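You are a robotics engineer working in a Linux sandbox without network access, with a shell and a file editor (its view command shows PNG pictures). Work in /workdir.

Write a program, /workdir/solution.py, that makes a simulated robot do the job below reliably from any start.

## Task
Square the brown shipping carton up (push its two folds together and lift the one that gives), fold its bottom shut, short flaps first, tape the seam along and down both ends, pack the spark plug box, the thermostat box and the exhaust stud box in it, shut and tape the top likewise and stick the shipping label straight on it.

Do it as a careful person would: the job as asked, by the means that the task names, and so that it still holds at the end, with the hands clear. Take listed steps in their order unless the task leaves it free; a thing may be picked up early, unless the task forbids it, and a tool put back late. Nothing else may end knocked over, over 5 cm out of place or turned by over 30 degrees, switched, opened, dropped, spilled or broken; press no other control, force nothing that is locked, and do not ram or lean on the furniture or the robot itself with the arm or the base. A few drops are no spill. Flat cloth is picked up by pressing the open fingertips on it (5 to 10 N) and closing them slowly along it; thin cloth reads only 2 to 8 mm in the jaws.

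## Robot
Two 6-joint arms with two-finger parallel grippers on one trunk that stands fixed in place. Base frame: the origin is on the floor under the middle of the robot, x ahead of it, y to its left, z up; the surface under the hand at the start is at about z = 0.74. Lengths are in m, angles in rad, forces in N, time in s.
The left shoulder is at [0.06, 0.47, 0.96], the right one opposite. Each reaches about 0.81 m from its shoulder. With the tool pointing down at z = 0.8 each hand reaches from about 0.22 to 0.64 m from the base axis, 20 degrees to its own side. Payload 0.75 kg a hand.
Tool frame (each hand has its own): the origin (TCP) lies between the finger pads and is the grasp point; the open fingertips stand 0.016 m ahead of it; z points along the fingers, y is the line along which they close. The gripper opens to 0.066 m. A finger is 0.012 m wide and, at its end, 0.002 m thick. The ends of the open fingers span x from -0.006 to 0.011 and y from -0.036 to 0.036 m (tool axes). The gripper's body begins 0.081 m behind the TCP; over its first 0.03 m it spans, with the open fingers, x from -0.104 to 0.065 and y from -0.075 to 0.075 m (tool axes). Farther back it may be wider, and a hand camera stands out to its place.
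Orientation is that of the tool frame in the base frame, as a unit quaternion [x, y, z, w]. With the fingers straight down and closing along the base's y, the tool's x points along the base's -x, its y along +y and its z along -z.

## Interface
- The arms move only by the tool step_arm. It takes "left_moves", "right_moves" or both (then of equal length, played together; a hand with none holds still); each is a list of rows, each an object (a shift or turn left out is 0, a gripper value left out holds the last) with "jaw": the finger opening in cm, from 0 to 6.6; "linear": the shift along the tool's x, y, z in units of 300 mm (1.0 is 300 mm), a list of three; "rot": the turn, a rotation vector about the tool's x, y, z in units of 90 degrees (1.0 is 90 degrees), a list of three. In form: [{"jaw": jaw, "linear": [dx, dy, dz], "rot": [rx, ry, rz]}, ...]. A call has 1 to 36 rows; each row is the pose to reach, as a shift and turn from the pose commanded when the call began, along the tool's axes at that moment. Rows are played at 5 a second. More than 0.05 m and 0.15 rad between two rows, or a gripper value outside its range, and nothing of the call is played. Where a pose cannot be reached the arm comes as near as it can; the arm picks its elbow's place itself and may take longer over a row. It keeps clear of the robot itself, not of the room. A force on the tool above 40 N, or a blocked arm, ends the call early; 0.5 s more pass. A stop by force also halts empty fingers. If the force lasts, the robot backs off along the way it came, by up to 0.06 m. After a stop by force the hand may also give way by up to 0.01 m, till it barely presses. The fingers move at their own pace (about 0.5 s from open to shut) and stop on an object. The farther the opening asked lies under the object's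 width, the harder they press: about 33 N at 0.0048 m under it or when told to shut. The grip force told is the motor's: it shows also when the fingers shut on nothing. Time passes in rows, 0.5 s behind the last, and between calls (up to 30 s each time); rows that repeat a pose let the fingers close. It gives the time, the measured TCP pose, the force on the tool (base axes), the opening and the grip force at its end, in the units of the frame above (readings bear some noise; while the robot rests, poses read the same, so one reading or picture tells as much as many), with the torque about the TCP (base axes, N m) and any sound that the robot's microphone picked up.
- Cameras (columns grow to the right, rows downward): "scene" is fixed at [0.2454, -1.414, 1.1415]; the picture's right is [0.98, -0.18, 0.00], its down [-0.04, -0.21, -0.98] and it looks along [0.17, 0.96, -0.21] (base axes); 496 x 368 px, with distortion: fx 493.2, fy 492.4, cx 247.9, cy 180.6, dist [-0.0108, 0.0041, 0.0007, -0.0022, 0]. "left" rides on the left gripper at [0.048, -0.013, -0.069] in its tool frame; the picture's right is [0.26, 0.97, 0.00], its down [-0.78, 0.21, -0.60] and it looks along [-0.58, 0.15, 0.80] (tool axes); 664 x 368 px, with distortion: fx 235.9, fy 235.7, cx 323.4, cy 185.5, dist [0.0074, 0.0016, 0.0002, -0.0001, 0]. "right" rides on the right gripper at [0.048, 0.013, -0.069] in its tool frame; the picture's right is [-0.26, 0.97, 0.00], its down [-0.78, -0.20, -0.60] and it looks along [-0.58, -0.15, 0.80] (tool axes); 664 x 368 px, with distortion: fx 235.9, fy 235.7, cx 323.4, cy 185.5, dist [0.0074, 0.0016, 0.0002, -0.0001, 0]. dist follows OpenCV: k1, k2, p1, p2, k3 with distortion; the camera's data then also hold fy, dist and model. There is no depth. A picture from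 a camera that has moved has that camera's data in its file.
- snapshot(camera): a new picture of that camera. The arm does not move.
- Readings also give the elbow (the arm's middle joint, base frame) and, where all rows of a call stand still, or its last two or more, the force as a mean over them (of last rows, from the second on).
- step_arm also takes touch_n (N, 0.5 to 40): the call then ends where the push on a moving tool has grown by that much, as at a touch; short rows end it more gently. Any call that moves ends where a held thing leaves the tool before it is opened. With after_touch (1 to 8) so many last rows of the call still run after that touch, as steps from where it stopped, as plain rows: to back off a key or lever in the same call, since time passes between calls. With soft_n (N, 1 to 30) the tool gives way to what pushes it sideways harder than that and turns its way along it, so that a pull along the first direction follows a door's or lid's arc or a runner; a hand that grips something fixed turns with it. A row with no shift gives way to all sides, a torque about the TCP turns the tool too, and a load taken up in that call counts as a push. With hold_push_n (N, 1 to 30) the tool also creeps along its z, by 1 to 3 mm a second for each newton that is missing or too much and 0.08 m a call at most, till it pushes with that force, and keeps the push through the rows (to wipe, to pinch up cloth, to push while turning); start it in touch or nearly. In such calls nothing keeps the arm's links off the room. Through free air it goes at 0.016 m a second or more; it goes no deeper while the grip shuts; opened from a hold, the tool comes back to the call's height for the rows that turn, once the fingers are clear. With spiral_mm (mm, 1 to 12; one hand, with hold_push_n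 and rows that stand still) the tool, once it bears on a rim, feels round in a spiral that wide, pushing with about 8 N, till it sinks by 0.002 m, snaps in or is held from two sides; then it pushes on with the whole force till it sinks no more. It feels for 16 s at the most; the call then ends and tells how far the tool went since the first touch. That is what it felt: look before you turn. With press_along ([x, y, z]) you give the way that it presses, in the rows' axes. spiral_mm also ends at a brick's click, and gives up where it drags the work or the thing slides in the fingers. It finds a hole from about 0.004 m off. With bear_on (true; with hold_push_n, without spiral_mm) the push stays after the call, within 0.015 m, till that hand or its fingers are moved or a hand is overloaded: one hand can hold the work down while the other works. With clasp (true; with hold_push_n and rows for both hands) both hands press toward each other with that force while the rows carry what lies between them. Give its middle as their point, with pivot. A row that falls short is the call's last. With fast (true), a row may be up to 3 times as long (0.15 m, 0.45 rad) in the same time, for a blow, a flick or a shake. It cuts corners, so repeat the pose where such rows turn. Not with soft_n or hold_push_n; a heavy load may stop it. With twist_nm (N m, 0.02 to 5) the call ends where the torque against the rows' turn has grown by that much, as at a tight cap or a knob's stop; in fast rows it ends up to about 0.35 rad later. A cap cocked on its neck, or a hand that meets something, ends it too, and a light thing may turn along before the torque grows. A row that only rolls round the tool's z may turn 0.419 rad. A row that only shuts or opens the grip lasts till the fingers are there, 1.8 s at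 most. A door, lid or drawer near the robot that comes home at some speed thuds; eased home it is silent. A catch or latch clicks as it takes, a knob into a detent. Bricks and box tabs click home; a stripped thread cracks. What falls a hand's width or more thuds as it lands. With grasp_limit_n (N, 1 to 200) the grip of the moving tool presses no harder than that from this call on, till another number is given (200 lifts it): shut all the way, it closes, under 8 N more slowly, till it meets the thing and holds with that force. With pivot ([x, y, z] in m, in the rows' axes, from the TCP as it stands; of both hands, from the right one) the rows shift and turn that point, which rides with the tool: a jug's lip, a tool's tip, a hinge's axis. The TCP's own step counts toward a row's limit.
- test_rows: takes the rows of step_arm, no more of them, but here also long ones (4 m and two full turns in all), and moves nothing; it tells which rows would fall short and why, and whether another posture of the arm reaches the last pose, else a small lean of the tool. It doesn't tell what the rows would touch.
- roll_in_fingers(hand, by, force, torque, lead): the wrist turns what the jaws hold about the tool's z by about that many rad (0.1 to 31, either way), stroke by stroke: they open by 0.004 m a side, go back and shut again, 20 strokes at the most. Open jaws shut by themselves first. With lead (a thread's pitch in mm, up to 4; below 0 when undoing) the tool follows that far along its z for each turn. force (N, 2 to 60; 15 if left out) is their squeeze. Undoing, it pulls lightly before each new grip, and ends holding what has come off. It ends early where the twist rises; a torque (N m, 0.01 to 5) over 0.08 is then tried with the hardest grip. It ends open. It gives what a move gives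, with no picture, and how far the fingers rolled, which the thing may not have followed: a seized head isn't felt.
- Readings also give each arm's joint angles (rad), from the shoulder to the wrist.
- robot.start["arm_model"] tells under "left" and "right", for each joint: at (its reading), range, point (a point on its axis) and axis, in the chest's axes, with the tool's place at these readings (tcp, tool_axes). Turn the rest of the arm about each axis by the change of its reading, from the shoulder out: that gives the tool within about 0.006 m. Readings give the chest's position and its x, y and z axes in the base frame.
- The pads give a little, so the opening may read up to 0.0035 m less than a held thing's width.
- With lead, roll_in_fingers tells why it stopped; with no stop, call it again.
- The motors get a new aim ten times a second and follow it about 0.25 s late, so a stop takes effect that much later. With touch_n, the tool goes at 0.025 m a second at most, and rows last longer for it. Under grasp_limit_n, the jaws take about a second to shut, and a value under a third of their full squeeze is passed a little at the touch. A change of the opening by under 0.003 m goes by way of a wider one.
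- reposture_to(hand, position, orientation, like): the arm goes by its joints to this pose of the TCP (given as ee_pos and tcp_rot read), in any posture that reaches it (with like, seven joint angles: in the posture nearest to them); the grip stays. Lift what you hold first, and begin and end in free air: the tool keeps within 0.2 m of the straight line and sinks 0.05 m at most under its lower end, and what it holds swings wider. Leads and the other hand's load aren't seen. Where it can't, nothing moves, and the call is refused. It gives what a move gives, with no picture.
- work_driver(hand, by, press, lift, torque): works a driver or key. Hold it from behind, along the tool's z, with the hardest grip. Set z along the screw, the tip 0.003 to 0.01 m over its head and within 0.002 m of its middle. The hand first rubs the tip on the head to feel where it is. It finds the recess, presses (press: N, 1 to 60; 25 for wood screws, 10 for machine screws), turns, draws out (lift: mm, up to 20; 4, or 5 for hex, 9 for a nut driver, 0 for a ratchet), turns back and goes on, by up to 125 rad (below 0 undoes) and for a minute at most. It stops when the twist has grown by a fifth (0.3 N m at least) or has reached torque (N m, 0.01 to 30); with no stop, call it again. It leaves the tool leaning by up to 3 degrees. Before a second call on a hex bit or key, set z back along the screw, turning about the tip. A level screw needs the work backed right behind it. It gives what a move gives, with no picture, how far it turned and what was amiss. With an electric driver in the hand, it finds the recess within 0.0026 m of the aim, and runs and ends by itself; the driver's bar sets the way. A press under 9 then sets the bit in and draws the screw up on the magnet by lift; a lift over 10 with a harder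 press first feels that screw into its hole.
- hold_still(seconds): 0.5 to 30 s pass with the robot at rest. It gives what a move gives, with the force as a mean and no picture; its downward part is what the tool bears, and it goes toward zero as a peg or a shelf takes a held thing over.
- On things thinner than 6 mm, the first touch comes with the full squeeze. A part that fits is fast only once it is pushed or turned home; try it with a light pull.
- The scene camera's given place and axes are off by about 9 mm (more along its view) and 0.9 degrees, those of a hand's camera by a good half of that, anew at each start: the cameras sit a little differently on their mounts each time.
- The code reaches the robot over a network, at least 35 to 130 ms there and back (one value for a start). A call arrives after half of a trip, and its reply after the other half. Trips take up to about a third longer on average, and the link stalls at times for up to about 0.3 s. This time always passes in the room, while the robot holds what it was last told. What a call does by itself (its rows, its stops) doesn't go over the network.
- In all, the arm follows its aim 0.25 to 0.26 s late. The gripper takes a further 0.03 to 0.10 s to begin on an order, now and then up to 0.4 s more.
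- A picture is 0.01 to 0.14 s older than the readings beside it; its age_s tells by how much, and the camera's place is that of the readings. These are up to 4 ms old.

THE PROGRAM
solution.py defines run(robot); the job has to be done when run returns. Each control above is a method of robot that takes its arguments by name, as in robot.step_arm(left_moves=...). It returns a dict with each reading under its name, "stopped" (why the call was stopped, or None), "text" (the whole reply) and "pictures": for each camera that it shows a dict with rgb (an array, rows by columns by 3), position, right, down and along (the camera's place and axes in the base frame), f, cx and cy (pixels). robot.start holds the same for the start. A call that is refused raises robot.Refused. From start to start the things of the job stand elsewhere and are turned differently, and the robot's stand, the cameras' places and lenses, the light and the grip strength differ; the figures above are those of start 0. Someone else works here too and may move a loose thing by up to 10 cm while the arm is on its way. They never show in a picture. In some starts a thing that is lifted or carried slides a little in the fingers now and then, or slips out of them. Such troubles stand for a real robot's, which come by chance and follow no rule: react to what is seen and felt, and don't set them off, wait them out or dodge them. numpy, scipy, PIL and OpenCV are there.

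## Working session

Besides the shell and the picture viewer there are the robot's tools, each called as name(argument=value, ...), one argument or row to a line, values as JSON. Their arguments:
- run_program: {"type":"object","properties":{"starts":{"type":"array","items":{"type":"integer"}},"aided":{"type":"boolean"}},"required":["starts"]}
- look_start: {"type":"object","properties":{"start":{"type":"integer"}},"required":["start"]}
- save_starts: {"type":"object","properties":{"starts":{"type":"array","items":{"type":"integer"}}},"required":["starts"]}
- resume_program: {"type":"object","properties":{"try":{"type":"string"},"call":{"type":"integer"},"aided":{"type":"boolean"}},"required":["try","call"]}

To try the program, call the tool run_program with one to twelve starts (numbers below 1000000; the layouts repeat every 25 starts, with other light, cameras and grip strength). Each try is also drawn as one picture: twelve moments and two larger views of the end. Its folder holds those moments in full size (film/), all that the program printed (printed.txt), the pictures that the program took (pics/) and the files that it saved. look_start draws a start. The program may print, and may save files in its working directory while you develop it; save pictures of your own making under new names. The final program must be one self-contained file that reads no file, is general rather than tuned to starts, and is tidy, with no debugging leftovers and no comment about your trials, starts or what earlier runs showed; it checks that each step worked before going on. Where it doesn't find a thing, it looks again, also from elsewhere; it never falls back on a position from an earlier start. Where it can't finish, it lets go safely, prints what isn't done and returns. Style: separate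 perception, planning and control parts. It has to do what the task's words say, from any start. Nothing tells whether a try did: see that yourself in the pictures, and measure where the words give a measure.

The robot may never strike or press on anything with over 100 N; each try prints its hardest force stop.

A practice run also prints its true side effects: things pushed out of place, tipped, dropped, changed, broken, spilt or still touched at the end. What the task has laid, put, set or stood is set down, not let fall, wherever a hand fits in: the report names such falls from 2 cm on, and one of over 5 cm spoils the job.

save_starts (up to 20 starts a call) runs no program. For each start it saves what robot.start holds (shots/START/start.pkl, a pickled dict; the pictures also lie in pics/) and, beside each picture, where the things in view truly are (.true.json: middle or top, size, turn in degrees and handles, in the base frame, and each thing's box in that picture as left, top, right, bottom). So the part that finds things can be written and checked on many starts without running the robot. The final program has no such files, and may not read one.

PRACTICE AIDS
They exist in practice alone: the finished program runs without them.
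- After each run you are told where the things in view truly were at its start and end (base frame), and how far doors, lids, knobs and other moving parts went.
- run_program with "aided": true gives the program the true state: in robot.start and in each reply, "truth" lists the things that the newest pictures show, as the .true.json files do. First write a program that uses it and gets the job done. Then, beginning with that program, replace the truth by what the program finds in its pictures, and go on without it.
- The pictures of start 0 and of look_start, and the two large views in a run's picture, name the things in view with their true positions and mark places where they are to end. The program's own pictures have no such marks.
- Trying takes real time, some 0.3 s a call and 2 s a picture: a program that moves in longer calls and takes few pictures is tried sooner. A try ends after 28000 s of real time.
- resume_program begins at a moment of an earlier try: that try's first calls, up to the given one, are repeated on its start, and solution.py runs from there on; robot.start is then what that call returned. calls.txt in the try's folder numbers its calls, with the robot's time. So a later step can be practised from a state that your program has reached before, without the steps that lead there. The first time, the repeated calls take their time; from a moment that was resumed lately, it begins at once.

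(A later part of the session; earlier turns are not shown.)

```bash
cd /workdir; cat dev/lg.py dev/lib.py; cat src/h_plan.py src/b_kin.py
```

```text
import sys,glob,pickle,numpy as np
np.set_printoptions(suppress=True,linewidth=200)
d=sorted(glob.glob('/workdir/runs/'+(sys.argv[1] if sys.argv[1]!='-' else '')+'*'))[-1]
a,b=int(sys.argv[2]),int(sys.argv[3])
for e in pickle.load(open(d+'/log.pkl','rb')):
    if a<=e['n']<=b and e['kind']!='snapshot':
        s=e['state']
        print(e['n'],e['kind'][:4],len(e['args'].get('left_moves',[])),*[x for n in (sys.argv[4:] or ('left','right')) for x in(n[0],np.degrees(np.delete(s[n+'_joint angles'],2)).round().astype(int),np.round(s[n+'_wrist_force']).astype(int),((np.delete(s[n+'_joint angles'],2)+e['errors'][n][:6]-e['aim'][n])*1e3).round().astype(int))])
import pickle,glob,sys,os,time
sys.path.insert(0,'/workdir')
from mont import mont
exec(compile(''.join(open(f).read() for f in sorted(glob.glob('/workdir/src/*.py'))),'/workdir/solution.py','exec'))
np.set_printoptions(precision=4,suppress=True,linewidth=220)
def note(*a):print(*a)
START=pickle.load(open('/workdir/shots/0/start.pkl','rb'))
CH={h:Chain(h,START) for h in('left','right')};LC,RC=CH['left'],CH['right']
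def rundir(d):return sorted(glob.glob(f'/workdir/runs/{d}*'))[0] if not os.path.isdir(f'/workdir/runs/{d}') else f'/workdir/runs/{d}'
def load(d):return pickle.load(open(rundir(d)+'/log.pkl','rb'))
def truth(r):return {x['name'].replace('brown shipping ','').replace('carton ',''):x for x in r.get('truth',[])}
class Fixed:
    white=None;name='scene'
    def __init__(s,p):
        U,_,V=np.linalg.svd(np.c_[p['right'],p['down'],p['along']]);s.P=Pose(p['position'],U@V);s.white=vec(0.03,-.15)
    def camera(s,r,e=None):return s.P
def views(d,scene=False):
    L=load(d);ch={h:Chain(h,START) for h in CH};o=[];T={}
    for h in ch:ch[h].errors=np.r_[L[-1]['errors'][h],0,0,0][:15];ch[h].white=L[-1]['white'][h]
    for e in L:
        T={**T,**{k:dict(x,n=e['n']) for k,x in truth(e['r']).items()}}
        for h,p in e['r']['pictures'].items():
            if h=='scene' and not scene:continue
            v=View(p,Fixed(p),None) if h=='scene' else View(p,ch[h],six(e['state'][h+'_joint angles']))
            v.n=e['n'];v.T=T;v.state=e['state'];v.raw=p['rgb'];v.chains=ch;o.append(v)
    return o
def img(v,s=1,g=.8):return cv2.resize((255*(v.raw[...,::-1]/255.)**g).astype(np.uint8),None,fx=s,fy=s,interpolation=cv2.INTER_CUBIC)
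def draw(im,v,P,col=(0,0,255),closed=True,pose=None):
    s=im.shape[1]/v.size[0];cv2.polylines(im,[np.round(np.clip((v.project(P,pose)+.5)*s-.5,-1e4,1e4)*16).astype(np.int32)],closed,col,1,cv2.LINE_AA,4)
def drawblock(im,v,b,col=(0,0,255)):
    c=b.corners
    for f in([0,1,3,2],[4,5,7,6],[0,1,5,4],[2,3,7,6]):draw(im,v,c[f],col)
exec(open('/workdir/dev/truth.py').read())
def feas(ch,poses):
    o=[]
    for b in(1,-1):
        Q=[ch.solve(p,b) for p in poses]
        if any(q is None for q in Q):o.append('%d: fail %s'%(b,''.join('x' if q is None else '.' for q in Q)));continue
        Q=np.array(Q);sp=[np.linalg.norm(ch.links(q)[1]-ch.shoulder) for q in Q]
        o.append('%d: span %.2f-%.2f '%(b,min(sp),max(sp))+' '.join('%d..%d'%(a,c) for a,c in zip(Q.min(0)[3:]/DEG,Q.max(0)[3:]/DEG))+' jump %d'%(np.abs(np.diff(Q,axis=0)).max()/DEG if len(Q)>1 else 0))
    return ' | '.join(o)
def steps(d):
    T={}
    for e in load(d):
        T={**T,**{k:dict(x,n=e['n']) for k,x in truth(e['r']).items()}};e['T']=T
        e['tool']={h:CH[h].tool(six(e['state'][h+'_joint angles'])+e['errors'][h][:6])+np.r_[e['errors'][h],0,0,0][12:15] for h in CH}
        yield e
def crop(v,P,half=.1,size=330,blocks=(),pts=()):
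    c=v.project(P);z=v.pose.local(P)[2];s=size/2/(half*v.focal[0]/z);M=np.float32([[s,0,size/2-s*c[0]],[0,s,size/2-s*c[1]]])
    im=cv2.warpAffine(img(v,1,.7),M,(size,size),flags=cv2.INTER_CUBIC)
    f=lambda X:np.round(np.clip(v.project(X)*s+M[:,2],-3e3,3e3)*16).astype(np.int32)
    for b in blocks:
        for k in([0,1,3,2],[4,5,7,6],[0,1,5,4],[2,3,7,6]):cv2.polylines(im,[f(b.corners[k])],True,(0,255,0),1,cv2.LINE_AA,4)
    for p in pts:cv2.polylines(im,[cv2.convexHull(f(p))],True,(255,0,0),1,cv2.LINE_AA,4)
    return im
def views43(s,true=False):
    V=views('043_start%d'%s);TR={(s,h):x for s,h,x,q in pickle.load(open('/tmp/cal2.pkl','rb'))}
    for c,e in zip(V[0].chains.values(),pickle.load(open('/tmp/cal3.pkl','rb'))[s]):c.errors=TR[s,c.name] if true else e
    return V
def perr(P,Q,per=2*np.pi):return None if P is None else '%d,%d,%.1f'%(*((P.p-Q.p)[:2]*1e3).round(),wrap(P.yaw-Q.yaw,per)/DEG)
def pmap(f,it):
    from multiprocessing import Pool
    cv2.setNumThreads(0);return Pool(2).map(f,it,1)
def true_feeder(T):t=T['label feeder'];return on_table(*t['centre'][:2],(t['yaw']+90)*DEG)
def table_gun(T):g=T['red tape gun'];return on_table(*g['centre'][:2],g['yaw']*DEG,.029)@Pose((.1425,-.053,0))
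import json
def start_truth(s):
    T={}
    for f in glob.glob('/workdir/shots/%d/pics/*.true.json'%s):
        j=json.load(open(f));j=j if isinstance(j,list) else next(v for v in j.values() if isinstance(v,list))
        T.update(truth({'truth':j}))
    return T

# =============================================================================
# Planning
# =============================================================================

def pointing(azimuth, dip, roll=0.0):
    """Tool axes with z along azimuth and dip; at roll 0 the camera is on the lower or near side."""
    return rot_z(azimuth) @ rot_y(np.pi / 2 + dip) @ rot_z(roll)


def tips_at(point, R):
    """The tool pose that has the middle between the fingertips at a point."""
    return Pose(point - R @ FINGERTIP, R)


def rest_pose(chain):
    return Pose(chain.shoulder + vec(0.27, -0.04 * chain.side, 0.1), pointing(-0.2 * chain.side, 85 * DEG))


def viewpoint(chain, target, distance, R):
    """The tool pose with these axes from which the camera sees the target just past the fingertips."""
    sight = R @ unit((-0.3, 0.1 * chain.side, 0.95))
    return Pose(target - distance * sight - R @ CAMERA_MOUNT[chain.name].p, R)


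def plan_view(arm, target, distance, obstacles, azimuth=None, dip=68 * DEG):
    """A tool pose with room to spare that sees the target from about this far, by default from the arm's own side."""
    azimuth = heading(target - arm.chain.shoulder) if azimuth is None else azimuth
    changes = product((0, 0.25, -0.25, 0.5, -0.5, 0.9, -0.9), (0, 0.17, -0.17, 0.35, -0.35), (0, 0.6, -0.6), (0, 0.04, -0.04, 0.09))
    for turn, tilt, roll, back in sorted(changes, key=lambda change: np.abs(change) @ (1, 1.3, 1.5, 7)):
        pose = viewpoint(arm.chain, target, distance + back, pointing(azimuth + turn, dip + tilt, roll))
        if room(arm, [pose], obstacles, least_ease=2 * DEG) > 0.04:
            return pose
    raise Failure(f"the {arm.name} hand cannot look at {np.round(target, 2)}")


def calibration_poses(chain, target, count):
    """Reachable views of the target whose joint angles differ as much as they can, in a short order."""
    toward = heading(target - chain.shoulder)
    options = []
    for turn in (-0.6, -0.3, 0, 0.3, 0.6):
        for dip in vec(55, 70, 85, 100, 115) * DEG:
            for roll in (-2.4, -1.6, -0.8, 0, 0.8, 1.6, 2.4):
                for distance in (0.27, 0.37):
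                    pose = viewpoint(chain, target, distance, pointing(toward + turn, dip, roll))
                    q = chain.solve(pose)
                    steep = (pose @ chain.mount()).p[2] - target[2] > 0.7 * distance
                    if (q is not None and steep and 0.4 < q[4] < 1.9 and abs(q[3]) < 1.2 and q[2] > 0.6
                            and pose.p[2] > TABLE + 0.17 and 0.25 < pose.p[0] < 0.5):
                        options.append((q * vec(2, 2, 2, 1.5, 1.5, 0.6), pose))
    chosen = options[:1]
    while options and len(chosen) < count:
        chosen.append(max(options, key=lambda o: min(np.linalg.norm(o[0] - c[0]) for c in chosen)))
    return [pose for _, pose in sorted(chosen, key=lambda o: o[0][5])]

# =============================================================================
# Kinematics
# =============================================================================

UPPER_ARM, FOREARM, HAND = vec(0.0596, 0, 0.3), 0.3, 0.2
JOINT_MARGIN = 0.13
FINGERTIP = vec(0.003, 0, 0.016)
JAW_OPEN = 0.066
CAMERA_MOUNT = {"left": Pose((0.048, -0.013, -0.0695), rot((-0.5439, -0.418, 1.264))),
                "right": Pose((0.048, 0.013, -0.0703), rot((-0.448, -0.5821, 1.7595)))}


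def six(values):
    """The robot lists seven joints, of which the third is fixed."""
    return np.delete(np.array(values, float), 2, axis=0)


class Chain:
    """One arm's geometry, with the errors of its six joint readings, of its camera's mount and of its foot."""

    def __init__(self, name, start):
        model = start["arm_model"][name]
        self.name = name
        self.side = 1.0 if name == "left" else -1.0
        self.mirror = np.diag([1.0, -self.side, 1.0])
        self.shoulder = np.round(np.add(model["point"][1], start["chest position"]), 3)
        self.low, self.high = (six(model["range"]) + [JOINT_MARGIN, -JOINT_MARGIN]).T
        self.errors = np.zeros(15)
        self.white = None

    def links(self, q):
        """Elbow, wrist and tool pose at these joint angles."""
        R = rot_z(q[0]) @ rot_y(q[1])
        elbow = R @ UPPER_ARM
        R = R @ rot_y(q[2] - np.pi / 2)
        wrist = elbow + R[:, 0] * FOREARM
        R = R @ rot_x(q[3]) @ rot_y(q[4]) @ rot_x(q[5]) @ rot_y(np.pi / 2)
        m, s = self.mirror, self.shoulder + self.errors[12:]
        return m @ elbow + s, m @ wrist + s, Pose(m @ (wrist + R[:, 2] * HAND) + s, m @ R @ m)

    def tool(self, q):
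        return self.links(q)[2]

    def solve(self, pose, bend=1):
        """Joint angles for a tool pose with the wrist bent this way (1 or -1), or None."""
        R = self.mirror @ pose.R @ self.mirror
        w = self.mirror @ (pose.p - self.shoulder - self.errors[12:]) - R[:, 2] * HAND
        out, upper = np.hypot(w[0], w[1]), np.linalg.norm(UPPER_ARM)
        span = np.hypot(out, w[2])
        if not 0.1 < span < upper + FOREARM - 0.004:
            return None
        rise = np.arctan2(w[2], out) + np.arccos((upper**2 + span**2 - FOREARM**2) / (2 * upper * span))
        dip = np.arctan2(upper * np.sin(rise) - w[2], out - upper * np.cos(rise))
        lean = np.arctan2(UPPER_ARM[2], UPPER_ARM[0]) - rise
        W = (rot_z(heading(w)) @ rot_y(dip)).T @ R @ rot_y(-np.pi / 2)
        q = vec(heading(w), lean, dip + np.pi / 2 - lean, np.arctan2(bend * W[1, 0], -bend * W[2, 0]),
                bend * np.arccos(np.clip(W[0, 0], -1, 1)), np.arctan2(bend * W[0, 1], bend * W[0, 2]))
        return q if (q > self.low).all() and (q < self.high).all() else None

    def ease(self, poses, bend):
        """How far the arm stays from a stretched elbow, a straight wrist and its limits on a way through poses."""
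        way = [self.solve(pose, bend) for pose in poses]
        if len(poses) > 1 and all(q is not None for q in way):
            way += [self.solve(a.toward(b, 0.5), bend) for a, b in zip(poses, poses[1:])]
            way[::2], way[1::2] = way[:len(poses)], way[len(poses):]
        if any(q is None for q in way) or np.abs(np.diff(way, axis=0)).max(initial=0) > 1.3:
            return -np.inf
        way = np.array(way)
        return min(way[:, 2].min() - 55 * DEG, np.abs(way[:, 4]).min() - 8 * DEG,
                   (way - self.low).min(), (self.high - way).min())

    def best_bend(self, poses, present=1):
        """The ease of a way through poses, and the wrist's bend that gives it."""
        kept, other = self.ease(poses, present), self.ease(poses, -present)
        return (kept, present) if kept > min(other, 8 * DEG) - 3 * DEG else (other, -present)

    def mount(self, errors=None):
        e = self.errors if errors is None else errors
        nominal = CAMERA_MOUNT[self.name]
        return Pose(nominal.p + e[6:9], rot(e[9:12]) @ nominal.R)

    def camera(self, reading, errors=None):
        e = self.errors if errors is None else errors
        return self.tool(reading + e[:6]) @ self.mount(e) + (e - self.errors)[12:]
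```

```bash
cd /workdir; rm -f runs/04[0-6]*/ck_*.pkl; du -sh runs; cat src/c_view.py src/d_calib.py
```

```text
5.0G	runs

# =============================================================================
# Perception: pictures, colours and edges
# =============================================================================

# Log colour ratios (red/green, blue/green) beside the table's: hue, its tolerance, least and most strength.
COLOURS = {"card": (-52, 17, 0.17, 0.43), "tape": (-55, 16, 0.47, 1.6), "red": (-2, 16, 0.45, 2.0),
           "yellow": (-90, 16, 0.45, 2.5), "green": (-158, 22, 0.26, 2.0), "blue": (131, 11, 0.27, 2.0)}
NEUTRAL = vec(-0.04, 0.12)


def square(size):
    return np.ones((size, size), np.uint8)


def opened(mask, size):
    return cv2.morphologyEx(mask.astype(np.uint8), cv2.MORPH_OPEN, square(size)) > 0


def closed(mask, size):
    return cv2.morphologyEx(mask.astype(np.uint8), cv2.MORPH_CLOSE, square(size)) > 0


def grown(mask, size):
    return cv2.dilate(mask.astype(np.uint8), square(size)) > 0


def sample(image, pixels):
    """Interpolated values at pixels (..., 2); 0 outside the picture."""
    grid = np.clip(pixels, -9, 9999).astype(np.float32).reshape(len(pixels), -1, 2)
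    values = cv2.remap(np.asarray(image, np.float32), grid, None, cv2.INTER_LINEAR)
    return values.reshape(pixels.shape[:-1] + image.shape[2:])


class View:
    """A hand camera's picture with the joint readings that place it."""

    def __init__(self, picture, chain, reading):
        self.chain, self.reading = chain, reading
        self.rgb = cv2.GaussianBlur(picture["rgb"].astype(np.float32), (0, 0), 0.7)
        self.focal = vec(picture["f"], picture.get("fy", picture["f"]))
        self.centre = vec(picture["cx"], picture["cy"])
        self.dist = np.array(picture.get("dist", np.zeros(5)), float)
        self.size = vec(*self.rgb.shape[1::-1])
        self.log = np.log(self.rgb + 6)
        if chain.white is None:
            chain.white = self._table_colour()

    @property
    def pose(self):
        return self.chain.camera(self.reading)

    def project(self, points, pose=None):
        X = (pose or self.pose).local(points)
        depth = np.maximum(X[..., 2], 1e-3)
        x, y = np.clip(X[..., 0] / depth, -30, 30), np.clip(X[..., 1] / depth, -30, 30)
        k1, k2, p1, p2, _ = self.dist
        r = np.minimum(x * x + y * y, 4.0)
        gain = 1 + k1 * r + k2 * r * r + 2 * p1 * y + 2 * p2 * x
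        return np.stack([x * gain + p2 * r, y * gain + p1 * r], -1) * self.focal + self.centre

    def rays(self, pixels):
        K = np.array([[self.focal[0], 0, self.centre[0]], [0, self.focal[1], self.centre[1]], [0, 0, 1]])
        flat = cv2.undistortPoints(np.array(pixels, float).reshape(-1, 1, 2), K, self.dist)[:, 0]
        return np.column_stack([flat, np.ones(len(flat))]) @ self.pose.R.T

    def on_plane(self, pixels, point, normal=EZ):
        rays, eye = self.rays(pixels), self.pose.p
        return eye + rays * ((point - eye) @ normal / (rays @ normal))[:, None]

    def shows(self, pixels, border=3):
        return ((pixels > border) & (pixels < self.size - 1 - border)).all(-1)

    def covered(self, points):
        """The mask of what a convex set of points covers."""
        mask, points = np.zeros(self.rgb.shape[:2], np.uint8), points[self.pose.local(points)[:, 2] > 0.01]
        if len(points):
            cv2.fillConvexPoly(mask, cv2.convexHull(np.round(self.project(points)).astype(np.int32)), 1)
        return mask > 0

    def _table_colour(self):
        """The colour ratios of the bright surface straight below the camera."""
        x, y = np.meshgrid(np.arange(0.3, 0.62, 0.005), self.pose.p[1] + np.arange(-0.35, 0.35, 0.005))
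        pixels = self.project(np.stack([x, y, 0 * x + TABLE], -1))
        values = sample(self.log, pixels)[self.shows(pixels)]
        low, high = np.percentile(values[:, 1], [75, 95])
        red, green, blue = values[(values[:, 1] >= low) & (values[:, 1] <= high)].T
        return vec(np.median(red - green), np.median(blue - green))

    @cached_property
    def chroma(self):
        ratios = self.log[..., [0, 2]] - self.log[..., [1]] - self.chain.white.astype(np.float32)
        return cv2.GaussianBlur(ratios, (0, 0), 0.8)

    def mask(self, colour):
        hue, tolerance, least, most = COLOURS[colour]
        a, b = np.moveaxis(self.chroma, -1, 0)
        strength = np.hypot(a, b)
        return ((np.abs(wrap(np.arctan2(b, a) - hue * DEG)) < tolerance * DEG) & (strength > least)
                & (strength < most) & (self.rgb.max(2) > 45))

    @cached_property
    def light(self):
        return self.rgb.max(2) / np.percentile(self.rgb[..., 1], 90)

    def tinted(self, tint, within):
        return np.linalg.norm(cv2.GaussianBlur(self.chroma, (0, 0), 1.2) - tint, axis=2) < within

    @cached_property
    def table_mask(self):
        return self.tinted((0, 0), 0.06) & (self.light > 0.55)

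    @cached_property
    def white_mask(self):
        return self.tinted(NEUTRAL, 0.065) & (self.light > 0.6)

    @cached_property
    def pale_mask(self):
        """Table, walls and paper: the ground against which things show."""
        return self.tinted(NEUTRAL / 2, 0.15) & (self.light > 0.6)

    @cached_property
    def dark_patches(self):
        """Labels of the wide, dark and colourless patches, and those of them that reach the picture's border."""
        dark = self.tinted(1.3 * NEUTRAL, 0.21) & (self.light < 0.46) | (self.light < 0.15)
        labels = cv2.connectedComponents(opened(dark, 5).astype(np.uint8))[1]
        return labels, np.setdiff1d(np.concatenate([labels[0], labels[-1], labels[:, 0], labels[:, -1]]), 0)

    @cached_property
    def robot_mask(self):
        return grown(np.isin(*self.dark_patches), 7)

    def normals(self, points, tangents, pose=None):
        """Pixels of edge points and the unit normals to the right of the edges' run."""
        pixels = self.project(points, pose)
        run = self.project(points + 1e-3 * tangents, pose) - pixels
        run /= np.linalg.norm(run, axis=1, keepdims=True) + 1e-9
        return pixels, np.column_stack([run[:, 1], -run[:, 0]])


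def edge_points(segments, spacing):
    """Points along segments, with the segments' directions."""
    points, tangents = [], []
    for a, b in np.array(segments, float):
        count = max(2, int(np.linalg.norm(b - a) / spacing))
        points.append(a + np.outer((np.arange(count) + 0.5) / count, b - a))
        tangents.append(np.tile(unit(b - a), (count, 1)))
    return np.vstack(points), np.vstack(tangents)


def find_steps(image, pixels, normals, reach):
    """Along each normal, the place within reach where the image rises most, and that rise."""
    spans = (2, 4) if reach < 8 else (4, 8, 12)
    offsets = np.arange(-reach - 3, reach + 3.1, 0.25)
    profile = sample(image, pixels[:, None] + normals[:, None] * offsets[:, None])
    end = len(offsets) - 12
    rise = np.mean([profile[:, 12 + k:end + k] - profile[:, 12 - k:end - k] for k in spans], 0)
    best = (rise * (1 - 0.25 * np.abs(offsets[12:end]) / reach)).argmax(1)
    return pixels + normals * offsets[12 + best][:, None], rise[np.arange(len(best)), best]


def robust_fit(misfit, start, expected, spread, scale):
    """Parameters that minimise a misfit with outliers, each held near its expected value."""
    def residuals(x):
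        e = misfit(x) / scale
        return np.concatenate([np.sign(e) * np.sqrt(np.log1p(e * e)) * 0.5, (x - expected) / spread])
    return least_squares(residuals, start, x_scale=spread, max_nfev=12).x


class TopView:
    """Pictures laid onto a level plane, as a map whose rows run along x and columns along y."""

    def __init__(self, height, cell=0.004, x=(0.1, 0.9), y=(-0.9, 0.7)):
        self.cell = cell
        gx, gy = np.meshgrid(np.arange(*x, cell), np.arange(*y, cell), indexing="ij")
        self.points = np.stack([gx, gy, 0 * gx + TABLE + height], -1)

    def votes(self, views, mask_of):
        """+1 where the views that see a cell all show the mask there, -1 where none does, 0 unseen."""
        total, seen = 0.0, 0.0
        for view in views:
            pixels = view.project(self.points)
            clear = sample(~view.robot_mask, pixels)
            total = total + clear * (2 * sample(mask_of(view), pixels) - 1)
            seen = seen + clear
        return (total / np.maximum(seen, 1)).astype(np.float32)

    def best(self, votes, weight_of, radius, yaws):
        """The place where a pattern, given as a weight of its own x and y, fits best, and the fit (to 1)."""
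        cells = int(radius / self.cell)
        dx, dy = np.mgrid[-cells:cells + 1, -cells:cells + 1] * self.cell
        found = []
        for yaw in yaws:
            c, s = np.cos(yaw), np.sin(yaw)
            pattern = weight_of(c * dx + s * dy, c * dy - s * dx).astype(np.float32)
            fit = cv2.filter2D(votes, -1, pattern / np.abs(pattern).sum(), borderType=cv2.BORDER_CONSTANT)
            at = np.unravel_index(fit.argmax(), fit.shape)
            found.append((float(fit[at]), *self.points[at][:2], yaw))
        fit, *place = max(found)
        return vec(*place), fit


def framed(x, y, half_x, half_y, rim):
    """Weight 1 in a rectangle and -1 in a rim round it."""
    inner = (np.abs(x) < half_x) & (np.abs(y) < half_y)
    return 2.0 * inner - ((np.abs(x) < half_x + rim) & (np.abs(y) < half_y + rim))


# =============================================================================
# Perception: the flat carton, and the arms' calibration on it
# =============================================================================
# The flat carton's frame: origin in its middle on the table, x from the low fold to the raised one.

FLAT_HALF = (LENGTH + WIDTH) / 2
FLAT_TOP = 2 * BOARD + WIDTH * np.sin(2 * DEG)
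ERROR_SPREAD = np.concatenate([vec(0.4, 0.3, 0.3, 2.5, 2.5, 3) * DEG, vec(4, 4, 6, 6, 6, 5, 3, 3, 3) * 1e-3])
# A misread wrist turns the tool more than it shifts its tip: errors at the arm's foot make up for the rest.
ERROR_MIX = np.eye(15)
ERROR_MIX[0, 3], ERROR_MIX[12, 4] = -0.33, HAND


def flat_outline():
    """Edge points of the flat carton's upper layer, their directions, and which of them line a slot."""
    low, high, crease = -FLAT_HALF, FLAT_HALF, WIDTH - FLAT_HALF
    short, long = SHORT_CREASE + FLAP, LONG_CREASE + FLAP
    runs = [[(low + 0.001, 0), (low + 0.001, 0.045)], [(high - 0.001, 0.049), (high - 0.001, 0)],
            [(low + SLOT, 0.05), (low + SLOT, short), (crease - SLOT, short), (crease - SLOT, 0.056)],
            [(crease + SLOT, 0.056), (crease + SLOT, long), (high - SLOT, long), (high - SLOT, 0.054)]]
    runs += [[(x, -y) for x, y in run[::-1]] for run in runs]
    runs = [[(x, y, np.interp(x, [low, crease], [2 * BOARD, FLAT_TOP])) for x, y in run] for run in runs]
    points, tangents = edge_points([pair for run in runs for pair in zip(run, run[1:])], 0.007)
    return points, tangents, (np.abs(points[:, 0] - crease) < 0.004) & (np.abs(tangents[:, 1]) > 0.9)


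def finger_outline():
    """Edge points of the open fingers that the hand's camera sees against the room, in the tool frame."""
    sides = [[(-0.0186, 0.0368, -0.039), (-0.0017, 0.0328, 0.014)], [(0.0004, 0.0327, 0.016), (0.007, 0.0327, 0.016)]]
    sides += [[(x, -y, z) for x, y, z in side[::-1]] for side in sides]
    parts = [edge_points([side], spacing) for side, spacing in zip(sides, [0.003, 0.0008] * 2)]
    return np.vstack([p for p, _ in parts]), np.vstack([t for _, t in parts])


def find_flat_carton(views):
    """The flat carton's rough x, y and yaw, or None."""
    top = TopView(0.01, cell=0.005)
    place, fit = top.best(top.votes(views, lambda view: view.mask("card")),
                          lambda x, y: framed(x, y, FLAT_HALF, 0.125, 0.025), 0.26, np.arange(-180, 0, 3) * DEG)
    return place if fit > 0.55 else None


class Matches:
    """Model points with the edges found for them in one view."""

    def __init__(self, view, points, pixels, normals):
        self.view, self.points, self.pixels, self.normals = view, points, pixels, normals

    def misfit(self, camera):
        """Distances in pixels, for a camera pose given in the points' frame."""
        return ((self.view.project(self.points, camera) - self.pixels) * self.normals).sum(1)


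def match_flat_carton(view, carton):
    """Follow the flat carton's outline in one view, from a rough pose; None if too little of it shows."""
    points, tangents, slot = flat_outline()
    camera = carton.inverse() @ view.pose
    card, hidden = view.mask("card"), view.robot_mask
    x, y = np.meshgrid(np.arange(-0.21, 0.211, 0.01), np.arange(-0.15, 0.151, 0.01))
    grid, weight = np.stack([x, y, 0 * x + 0.01], -1), framed(x, y, FLAT_HALF, 0.125, 1)
    votes = cv2.blur((2.0 * card - 1).astype(np.float32) * ~hidden, (5, 5))
    tries = [Pose((dx, dy, 0), rot_z(turn)) @ camera for dx in np.arange(-0.04, 0.041, 0.008)
             for dy in np.arange(-0.04, 0.041, 0.008) for turn in np.arange(-8, 9, 4) * DEG]
    camera = max(tries, key=lambda c: (sample(votes, view.project(grid, c)) * weight).sum())
    inside = view.project(grid[weight > 0], camera)
    inside = inside[sample(card, inside) > 0.9]
    if len(inside) < 300:
        return None
    colour = np.median(sample(view.rgb, inside), 0)
    unlike = np.minimum(np.linalg.norm(view.rgb - colour, axis=2) / np.linalg.norm(colour), 0.4)
    for reach in (20, 12, 7, 4, 3):
        pixels, normals = view.normals(points, tangents, camera)
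        pixels, rise = find_steps(unlike, pixels, normals, reach)
        good = (rise > 0.08) & view.shows(pixels, 5) & (sample(hidden, pixels) == 0) & (~slot | (reach < 5))
        found = Matches(view, points[good], pixels[good], normals[good])
        e = robust_fit(lambda e: found.misfit(Pose(e[:3], rot(e[3:])) @ camera), np.zeros(6), 0,
                       vec(0.01, 0.01, 0.005, 0.02, 0.02, 0.03), max(0.5, reach / 6))
        camera = Pose(e[:3], rot(e[3:])) @ camera
    return found if (np.abs(found.misfit(camera)) < 1).sum() > 55 else None


def match_fingers(views):
    """Find the open fingers' outline, which is all that stays dark in these views of one camera."""
    view, chain = views[0], views[0].chain
    points, tangents = finger_outline()
    bright = np.mean([v.rgb[..., 1] for v in views], 0)
    shifts = np.mgrid[-15:16:1.5, -12:13:1.5, -21:22:1.5].reshape(3, -1).T * 1e-3
    nominal = CAMERA_MOUNT[chain.name]
    _, normals = view.normals(points, tangents, nominal)
    pixels, level = view.project(points - shifts[:, None], nominal), np.log(bright + 20)
    contrast = (sample(level, pixels + 3 * normals) - sample(level, pixels - 3 * normals)) * view.shows(pixels, 5)
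    errors = np.concatenate([np.zeros(6), shifts[contrast.sum(1).argmax()], np.zeros(6)])
    for reach in (6, 3):
        pixels, normals = view.normals(points, tangents, chain.mount(errors))
        pixels, rise = find_steps(bright, pixels, normals, reach)
        good = (rise > 5) & view.shows(pixels, 7)
        found = Matches(view, points[good], pixels[good], normals[good])
        errors = robust_fit(lambda e: found.misfit(chain.mount(e)), errors, 0, ERROR_SPREAD, 0.5)
    return found


class Calibration:
    """Fits both arms' joint and camera errors, and the flat carton's places, to all outlines seen."""

    def __init__(self, chains):
        self.chains = chains
        self.places = []
        self.outlines = []
        self.fingers = []

    @property
    def carton(self):
        return on_table(*self.places[-1])

    def add(self, view):
        found = match_flat_carton(view, self.carton)
        if found:
            self.outlines.append((found, len(self.places) - 1))
        return bool(found)

    def relocate(self, views):
        """Take up views of the flat carton, which may have moved; gives whether it was found."""
        for place in (self.places[-1], find_flat_carton(views)):
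            if place is not None:
                self.places.append(place)
                count = sum([self.add(view) for view in views])
                if count and self.solve()[-count:].max() > 0.6:
                    return True
                del self.places[-1], self.outlines[len(self.outlines) - count:]
        return False

    def solve(self):
        """Update errors and places; gives for each outline the share of its points that fit."""
        def misfits(x):
            errors = dict(zip(self.chains, x[:30].reshape(2, -1) @ ERROR_MIX.T))
            cartons = [on_table(*place).inverse() for place in x[30:].reshape(-1, 3)]
            return ([m.misfit(cartons[k] @ m.view.chain.camera(m.view.reading, errors[m.view.chain]))
                     for m, k in self.outlines]
                    + [m.misfit(m.view.chain.mount(errors[m.view.chain])) for m in self.fingers])

        x = np.concatenate([np.linalg.solve(ERROR_MIX, chain.errors) for chain in self.chains] + self.places)
        expected = np.concatenate([np.zeros(30)] + self.places)
        spread = np.concatenate([ERROR_SPREAD] * 2 + [vec(0.05, 0.05, 0.2)] * len(self.places))
        for scale in (6.0, 1.5, 0.8):
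            x = robust_fit(lambda x: np.concatenate(misfits(x)), x, expected, spread, scale)
        for chain, errors in zip(self.chains, x[:30].reshape(2, -1)):
            chain.errors = ERROR_MIX @ errors
        self.places = list(x[30:].reshape(-1, 3))
        return np.array([np.mean(np.abs(e) < 1.5) for e in misfits(x)[:len(self.outlines)]])
```

```bash
cd /workdir; cat src/e_things.py src/j_grasp.py
```

```text
# =============================================================================
# Perception: things by their silhouettes
# =============================================================================

GOODS = {"spark plug box": ("yellow", vec(0.048, 0.092, 0.04)), "thermostat box": ("green", vec(0.056, 0.07, 0.04)),
         "exhaust stud box": ("blue", vec(0.045, 0.075, 0.03))}
# The feeder's frame lies under its middle, with x pointing away from the label's free end.
FEEDER = Block(Pose((0.004, 0, 0.036)), (0.11, 0.12, 0.072))
LABEL = Block(Pose((-0.033, 0, 0.075)), (0.1, 0.064, 0.0002))
# The tape gun's frame lies in its roller, with x from the handle to the roller and z along the roll's axle.
GUN_HEIGHT = 0.029
GUN_RED = [Block(Pose((-0.2265, 0.0345, 0)), (0.133, 0.021, 0.033)).edges, cylinder(-0.1045, 0.0625, 0.038, 0.025)]
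GUN_TAPE = [cylinder(-0.1045, 0.0625, 0.0525, -0.024, 0.024),
            Block(Pose((-0.03, 0.026, 0), rot_z(-55 * DEG)), (0.075, 0.001, 0.048)).edges]
GUN = Spheres([(0, 0, z, 0.015) for z in (-0.015, 0.015)], [(-0.03, 0.012, z, 0.022) for z in (-0.01, 0.01)],
              np.insert(cylinder(-0.1045, 0.0625, 0.026, 0)[::4], 3, 0.034, axis=1),
              [(x, 0.035, 0, 0.021) for x in np.arange(-0.28, -0.15, 0.028)])


class Silhouette:
    """A thing's patch in one picture. A model, a list of convex sets of points, fits where it covers the patch's
    rim and shows nowhere on bare ground."""

    def __init__(self, view, mask, ground):
        self.view, self.camera = view, view.pose
        ground = ground | grown(ground, 9) & grown(mask, 9)
        self.astray = cv2.distanceTransform((ground & ~mask).astype(np.uint8), cv2.DIST_L2, 5).astype(float)
        rim = np.vstack(cv2.findContours(mask.astype(np.uint8), cv2.RETR_EXTERNAL, cv2.CHAIN_APPROX_NONE)[0])[:, 0]
        self.rim = rim[::max(2, len(rim) // 250)].astype(float)
        self.free = np.mean(view.shows(self.rim) & (sample(grown(view.robot_mask, 5), self.rim) == 0))

    def middle(self, height):
        return self.view.on_plane(self.rim, (TABLE + height) * EZ).mean(0)

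    def misfit(self, parts):
        pixels = self.view.project(np.vstack(parts), self.camera)
        uncovered = np.inf
        for part in np.split(pixels, np.cumsum([len(part) for part in parts[:-1]], dtype=int)):
            hull = part[cv2.convexHull(part.astype(np.float32), returnPoints=False)[:, 0]]
            normals = np.diff(hull, axis=0, append=hull[:1]) @ [[0, -1], [1, 0]]
            normals /= np.hypot(*normals.T)[:, None] + 1e-9
            uncovered = np.minimum(uncovered, (self.rim @ normals.T - (hull * normals).sum(1)).max(1))
        inside = np.clip(pixels, 0, self.view.size - 1)
        astray = map_coordinates(self.astray, inside.T[::-1], order=1) - np.abs(pixels - inside).sum(1)
        return np.maximum(np.concatenate([uncovered + 0.5, astray]), 0)


def fit_model(misfit, starts, spread, scales=(12, 4, 1.5)):
    """The parameters that fit best from any of the starts, and the share of points that are left far off."""
    fits = [(robust_fit(misfit, start, start, spread, scales[0]), start) for start in np.array(starts, float)]
    x, start = min(fits, key=lambda fit: np.log1p(misfit(fit[0]) ** 2 / 4).sum())
    for scale in scales[1:]:
        x = robust_fit(misfit, x, start, spread, scale)
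    return x, np.mean(misfit(x) > 3.5)


def all_misfits(silhouettes, parts):
    return np.concatenate([silhouette.misfit(parts) for silhouette in silhouettes])


def convex(mask):
    hull = cv2.convexHull(cv2.findNonZero(mask.astype(np.uint8)))
    return cv2.fillConvexPoly(np.zeros(mask.shape, np.uint8), hull, 1) > 0


def patch(view, mask, table, height, span, least):
    """The largest piece of a mask over the table, with the pieces within span of it; None if that is small."""
    count, labels, stats, middles = cv2.connectedComponentsWithStats(mask.astype(np.uint8))
    if count < 2:
        return None
    places = view.on_plane(middles[1:], (TABLE + height) * EZ)
    depth = view.pose.local(places)[:, 2]
    area = stats[1:, cv2.CC_STAT_AREA] * (depth / view.focal[0]) ** 2
    area *= (depth > 0) & (depth < 0.7) & (table.distance(places - height * EZ) < 0.02)
    near = (np.linalg.norm(places - places[area.argmax()], axis=1) < span) & (area > 0.03 * area.max())
    return np.isin(labels, 1 + np.flatnonzero(near)) if area[near].sum() > least else None


def convex_silhouettes(views, mask_of, table, height, span, least):
    """The best few silhouettes of a convex thing that agree on where it is, and that place."""
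    masks = [(view, patch(view, mask_of(view), table, height, span, least)) for view in views]
    found = [Silhouette(view, convex(mask), view.table_mask) for view, mask in masks if mask is not None]
    found = [silhouette for silhouette in found if silhouette.free > 0.45]
    if not found:
        return [], None
    places = np.array([silhouette.middle(height) for silhouette in found])
    worth = np.array([s.free ** 4 / np.linalg.norm(s.camera.p - place) for s, place in zip(found, places)])
    agree = np.linalg.norm(places[:, None] - places, axis=2) < 0.05
    anchor = (agree @ worth + worth).argmax()
    return [found[i] for i in np.argsort(-worth) if agree[anchor, i]][:4], places[anchor, :2]


def find_table(views):
    """The table's top as a flat Block; its edges are where the brightness drops."""
    top = TopView(0, cell=0.005, y=(-1.05, 0.8))
    light = top.votes(views, lambda view: view.light)
    x, y = top.points[:, 0, 0], top.points[0, :, 1]

    def edge(places, profile, allowed):
        return places[allowed][np.convolve(profile, [1, 1, 1, 0, -1, -1, -1], "same")[allowed].argmax()]
    front = edge(x, np.median(light[:, np.abs(y + 0.2) < 0.5], 1), x < 0.4)
    along = np.median(light[(x > front) & (x < 0.75)], 0)
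    right, left = edge(y, along, (y > -1) & (y < -0.6)), edge(y, -along, (y > 0.15) & (y < 0.75))
    return Block(on_table(front + 0.33, (left + right) / 2, 0), (0.66, left - right, 0))


def find_goods(name, views, table, floor=0.0):
    """One of the small boxes as a Block, on whichever face it lies, or None."""
    colour, size = GOODS[name]
    silhouettes, middle = convex_silhouettes(views, lambda view: view.mask(colour), table, floor + 0.025, size[1], 0.0006)
    if not silhouettes:
        return None
    for lying in (size, size[[2, 1, 0]], size[[2, 0, 1]]):
        def block(place):
            return Block(on_table(*place, floor + lying[2] / 2), lying)
        place, off = fit_model(lambda place: all_misfits(silhouettes, [block(place).edges]),
                               [(*middle, yaw) for yaw in np.arange(4) * 45 * DEG], vec(0.03, 0.03, 1), (5, 1.5))
        if off < 0.08:
            return block(place)
    return None


def find_feeder(views, table):
    """The label feeder's pose, or None."""
    silhouettes, middle = convex_silhouettes(views, lambda view: (view.dark_patches[0] > 0) & ~view.robot_mask,
                                             table, 0.045, 0.12, 0.004)
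    if not silhouettes:
        return None
    place, off = fit_model(lambda place: all_misfits(silhouettes, [on_table(*place)(FEEDER.edges)]),
                           [(*middle, yaw) for yaw in vec(-30, 0, 30) * DEG], vec(0.03, 0.03, 0.5), (5, 1.5))
    return on_table(*place) if off < 0.15 else None


def find_leaflet(views, table):
    """The sloping leaflet at the back of the table as a Block, found by its white lower margin; or None."""
    top = TopView(0.005, cell=0.006, x=(table.pose.p[0], table.pose.p[0] + 0.22), y=(-0.75, 0.1))
    place, fit = top.best(top.votes(views, lambda view: view.white_mask),
                          lambda x, y: framed(x - 0.015, y, 0.015, 0.21, 0.03) * (x < 0.03), 0.25, np.arange(-30, 31, 3) * DEG)
    slope = Block(Pose(R=rot_y(30 * DEG)) @ Pose((0.03, 0, 0.15)), (0.07, 0.44, 0.32))
    return slope.at(on_table(*place)) if fit > 0.15 else None


def gun_misfit(views, table):
    """A function that gives the misfit of a pose of the tape gun, and the middle of its red parts; or Nones."""
    pairs = []
    for view in views:
        red = patch(view, opened(view.mask("red"), 3), table, 0.045, 0.3, 0.001)
        if red is not None:
            labels = cv2.connectedComponents(closed(red | view.mask("tape"), 7).astype(np.uint8))[1]
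            pairs.append([Silhouette(view, mask, view.pale_mask) for mask in (red, np.isin(labels, labels[red]))])
    if not pairs:
        return None, None

    def misfit(pose):
        red, tape = [pose(part) for part in GUN_RED], [pose(part) for part in GUN_TAPE]
        return np.concatenate([np.append(reds.misfit(red), whole.misfit(red + tape)) for reds, whole in pairs])
    return misfit, pairs[0][0].middle(0.045)


def find_gun(views, table):
    """The pose of the tape gun where it lies on the table, or None."""
    misfit, middle = gun_misfit(views, table)
    if not misfit:
        return None

    def pose(place):
        return on_table(*place, GUN_HEIGHT) @ Pose((0.17, -0.045, 0))
    place, off = fit_model(lambda place: misfit(pose(place)), [(*middle[:2], yaw) for yaw in np.arange(-2, 4)],
                           vec(0.05, 0.05, 1))
    return pose(place) if off < 0.15 else None


def track_gun(views, expected):
    """The pose of the tape gun in the hand, or None. It may have slid and turned between the pads."""
    misfit, _ = gun_misfit(views, Block(Pose(), (9, 9, 9)))
    if not misfit:
        return None
    pads = Pose((-0.18, 0.035, 0))

    def pose(e):
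        return expected @ pads @ Pose(e[:3], rot(e[3:])) @ pads.inverse()
    e, off = fit_model(lambda e: misfit(pose(e)), [np.zeros(6)], vec(0.01, 0.001, 0.003, 0.004, 0.05, 0.004))
    return pose(e) if off < 0.3 else None


def carton_silhouettes(views, guess, gun):
    silhouettes = []
    for view in views:
        mask = view.mask("card") | view.mask("tape")
        for part in GUN_TAPE if gun else ():
            mask &= ~grown(view.covered(gun(part)), 9)
        labels = cv2.connectedComponents(opened(closed(mask, 5), 5).astype(np.uint8))[1]
        expected = view.covered(np.vstack([panel.edges for panel in guess.panels()]))
        overlap = np.bincount(labels[expected], minlength=2)[1:]
        if overlap.max() > 1500:
            mask = np.isin(labels, 1 + np.flatnonzero(overlap > 0.15 * overlap.max()))
            silhouettes.append(Silhouette(view, binary_fill_holes(mask), view.pale_mask))
    return silhouettes


def fit_carton(silhouettes, guess, looseness):
    """The carton with its place, skew and free flaps fitted, and the share of points that are left far off."""
    free = (guess.flaps < 75 * DEG) & [[True], [not guess.upright]]

    def carton(e):
        flaps = guess.flaps.copy()
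        flaps[free] += e[4:]
        fitted = Carton(Pose(guess.pose.p + (*e[:2], 0), rot_z(e[2]) @ guess.pose.R), guess.skew + e[3], flaps)
        return fitted if guess.upright else fitted.resting()
    spread = vec(*vec(0.01, 0.01, 0.05) * looseness, 0.05 if (guess.flaps < 75 * DEG).all() else 0.01, *[0.05] * free.sum())
    e, off = fit_model(lambda e: all_misfits(silhouettes, [panel.edges for panel in carton(e).panels()]),
                       [0 * spread], spread, (25 * looseness, 10, 4, 1.5))
    return carton(e), off


def track_carton(views, guesses, gun):
    """The carton as fitted from the best of some guesses, or None if it is like none of them."""
    silhouettes, fits = carton_silhouettes(views, guesses[0], gun), [(None, 0.25)]
    for looseness, guess in product((1, 5), guesses) if silhouettes else ():
        fits.append(fit_carton(silhouettes, guess, looseness))
        if fits[-1][1] < 0.1:
            break
    return min(fits, key=lambda fit: fit[1])[0]


def flap_angle(views, carton, k):
    """The folding angle of an upper flap, by where its free edges show best."""
    angles, others = np.arange(0, 131, 2) * DEG, carton.panels()
    del others[4 + k]
    half = (WIDTH if k % 2 else LENGTH) / 2 - SLOT
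    points, tangents = edge_points([[(-half, -BOARD, FLAP), (half, -BOARD, FLAP)]], 0.005)
    scores = np.zeros(len(angles))
    for view, (i, angle) in product(views, enumerate(angles)):
        flap = carton.flap(k, 0, angle)
        pixels, normals = view.normals(flap(points), tangents @ flap.R.T)
        seen = view.shows(pixels) & (sample(view.robot_mask, pixels) == 0)
        seen &= ~np.any([panel.hides(view.pose.p, flap(points)) for panel in others], 0)
        step = np.abs(sample(view.log, pixels + 2 * normals) - sample(view.log, pixels - 2 * normals)).max(1)
        scores[i] += np.minimum(step, 0.3) @ seen
    return angles[scores.argmax()]


def tape_shows(views, carton, points):
    """For points on the shut carton: 1 where tape is seen, -1 where bare card is, 0 where neither."""
    body, votes = Block(carton.pose, (LENGTH, WIDTH, 2 * LONG_CREASE)), 0
    for view in views:
        shown = sample(1.0 * view.mask("tape") - view.mask("card"), view.project(points))
        votes = votes + shown * ~body.hides(view.pose.p, points)
    return np.sign(np.round(votes))


def measure_tape(views, carton):
    """The share of the seam that is taped on both sides, and how far down the tape runs at each end."""
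    seam = [(x, y, 0) for x in np.arange(-0.1, 0.101, 0.005) for y in (-0.008, 0.008)]
    shown = tape_shows(views, carton, carton.top(seam))
    depths, tails = np.arange(0.006, 0.075, 0.002), []
    for x in (LENGTH / 2 + BOARD, -LENGTH / 2 - BOARD):
        run = np.cumsum(tape_shows(views, carton, carton.top([(x, 0, -depth) for depth in depths])))
        tails.append(depths[run.argmax()] if run.max() > 0 else 0.0)
    return (shown > 0).sum() / max(10, np.abs(shown).sum()), tails


def find_label(views, expected):
    """The pose of the label where it lies flat near the expected pose, or None."""
    silhouettes = []
    for view in views:
        ground = view.mask("card") | view.mask("tape") | (view.dark_patches[0] > 0) & ~view.robot_mask
        near = view.covered(Block(expected, LABEL.size + (0.03, 0.024, 0)).edges)
        mask = opened(closed(view.white_mask & (view.light > 0.8), 5), 5) & near
        if mask.sum() > 0.2 * near.sum() > 100:
            silhouettes.append(Silhouette(view, convex(mask), ground))
    if not silhouettes:
        return None

    def pose(e):
        return expected @ Pose((*e[:2], 0), rot_z(e[2]))
    e, off = fit_model(lambda e: all_misfits(silhouettes, [Block(pose(e), LABEL.size).edges]), [np.zeros(3)],
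                       vec(0.01, 0.01, 0.1), (4, 1.5))
    return pose(e) if off < 0.35 else None


# =============================================================================
# Planning: taking and setting down the goods
# =============================================================================

GRIP_DEPTH, HOVER = 0.02, 0.055
# Where the goods go, in the order of packing: along and across the carton, and their turn.
PACKING = {"spark plug box": (0, -0.038, 90 * DEG), "exhaust stud box": (0.041, 0.031, 0),
           "thermostat box": (-0.025, 0.032, 0)}


def room(arm, poses, obstacles, jaw=JAW_OPEN, least_ease=-5 * DEG):
    """The arm's smallest gap to the obstacles at these tool poses; -1 if it cannot take them with ease."""
    ease, bend = arm.chain.best_bend(poses, arm.bend)
    if ease < least_ease:
        return -1.0
    return min(arm_spheres(arm, arm.reach(pose, bend), jaw).gaps(obstacles).min() for pose in poses)


class Grasp:
    """A way to take a box across its x axis. The tool may tilt and shift along the box, and may meet it
    askew or leaning, in which case the closing jaws turn the box their way."""

    def __init__(self, arm, box, half_turn, tilt, shift, askew, lean):
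        self.arm, self.box, self.tilt, self.way = arm, box, tilt, (half_turn, tilt, shift, askew, lean)
        point = vec(0, shift * box.size[1], max(0, box.size[2] / 2 - GRIP_DEPTH))
        R = pointing(np.pi / 2 + half_turn, np.pi / 2 - tilt)
        self.hold = tips_at(point, R)
        self.pose = box.pose @ tips_at(point - 0.009 * np.tan(lean) * EX, rot_z(askew) @ rot_y(lean) @ R)

    def adapted(self, box):
        """The same grasp on the box as it is seen now, or None if that is not about where it was."""
        turn = wrap(box.pose.yaw - self.box.pose.yaw, np.pi)
        if (box.size != self.box.size).any() or max(np.linalg.norm(box.pose.p - self.box.pose.p), 0.08 * abs(turn)) > 0.014:
            return None
        return Grasp(self.arm, Block(Pose(box.pose.p, rot_z(turn) @ self.box.pose.R), box.size), *self.way)


def grasps(arms, box, obstacles, plain=False):
    """The grasps that the arms have room for, plainest first."""
    tilts = vec(0, 10, -10, 20, -20, 27, -27, 34, -34, 42, -42, 50, -50) * DEG
    ways = (product(tilts[:5], [0], [0], [0]) if plain else
            product(tilts, (0, 0.25, -0.25), vec(0, 12, -12, 25, -25) * DEG, vec(0, 10, -10, 20, -20) * DEG))
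    for tilt, shift, askew, lean in sorted(ways, key=lambda way: np.abs(way) @ (1, 2, 2, 3)):
        width = box.size[0] / np.cos(askew) / np.cos(lean) + 0.012 * abs(askew) + 0.018 * abs(lean)
        for arm, half_turn in product(arms, (0, np.pi)) if width < JAW_OPEN - 0.0059 else ():
            grasp = Grasp(arm, box, half_turn, tilt, shift, askew, lean)
            if room(arm, [grasp.pose + HOVER * EZ, grasp.pose], obstacles) > 0.007:
                yield grasp


def plan_packing(arms, box, name, carton, obstacles):
    """The grasp and the tool's pose in the carton that leave the hand most room, or None."""
    along, across, turn = PACKING[name]
    options, panels = [], carton.panels()
    for grasp in grasps(arms, box, obstacles, plain=True):
        for half_turn in (0, np.pi):
            foot = carton.pose @ Pose((along, across, -SHORT_CREASE), rot_z(turn + half_turn))
            for lean in np.arange(-20, 21, 5) * DEG:
                low_edge = Pose(EX * np.sign(lean) * box.size[0] / 2)
                pose = foot @ low_edge @ Pose(R=rot_y(lean)) @ Pose(EZ * box.size[2] / 2 - low_edge.p) @ grasp.hold
                gap = room(grasp.arm, [pose + 0.1 * EZ, pose + 0.05 * EZ, pose], panels, box.size[0] + 0.008)
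                if gap > -0.002:
                    options.append((min(gap, 0.015) - 0.03 * abs(lean) - 0.005 * abs(grasp.tilt), grasp, pose))
    return max(options, key=lambda option: option[0])[1:] if options else None
```

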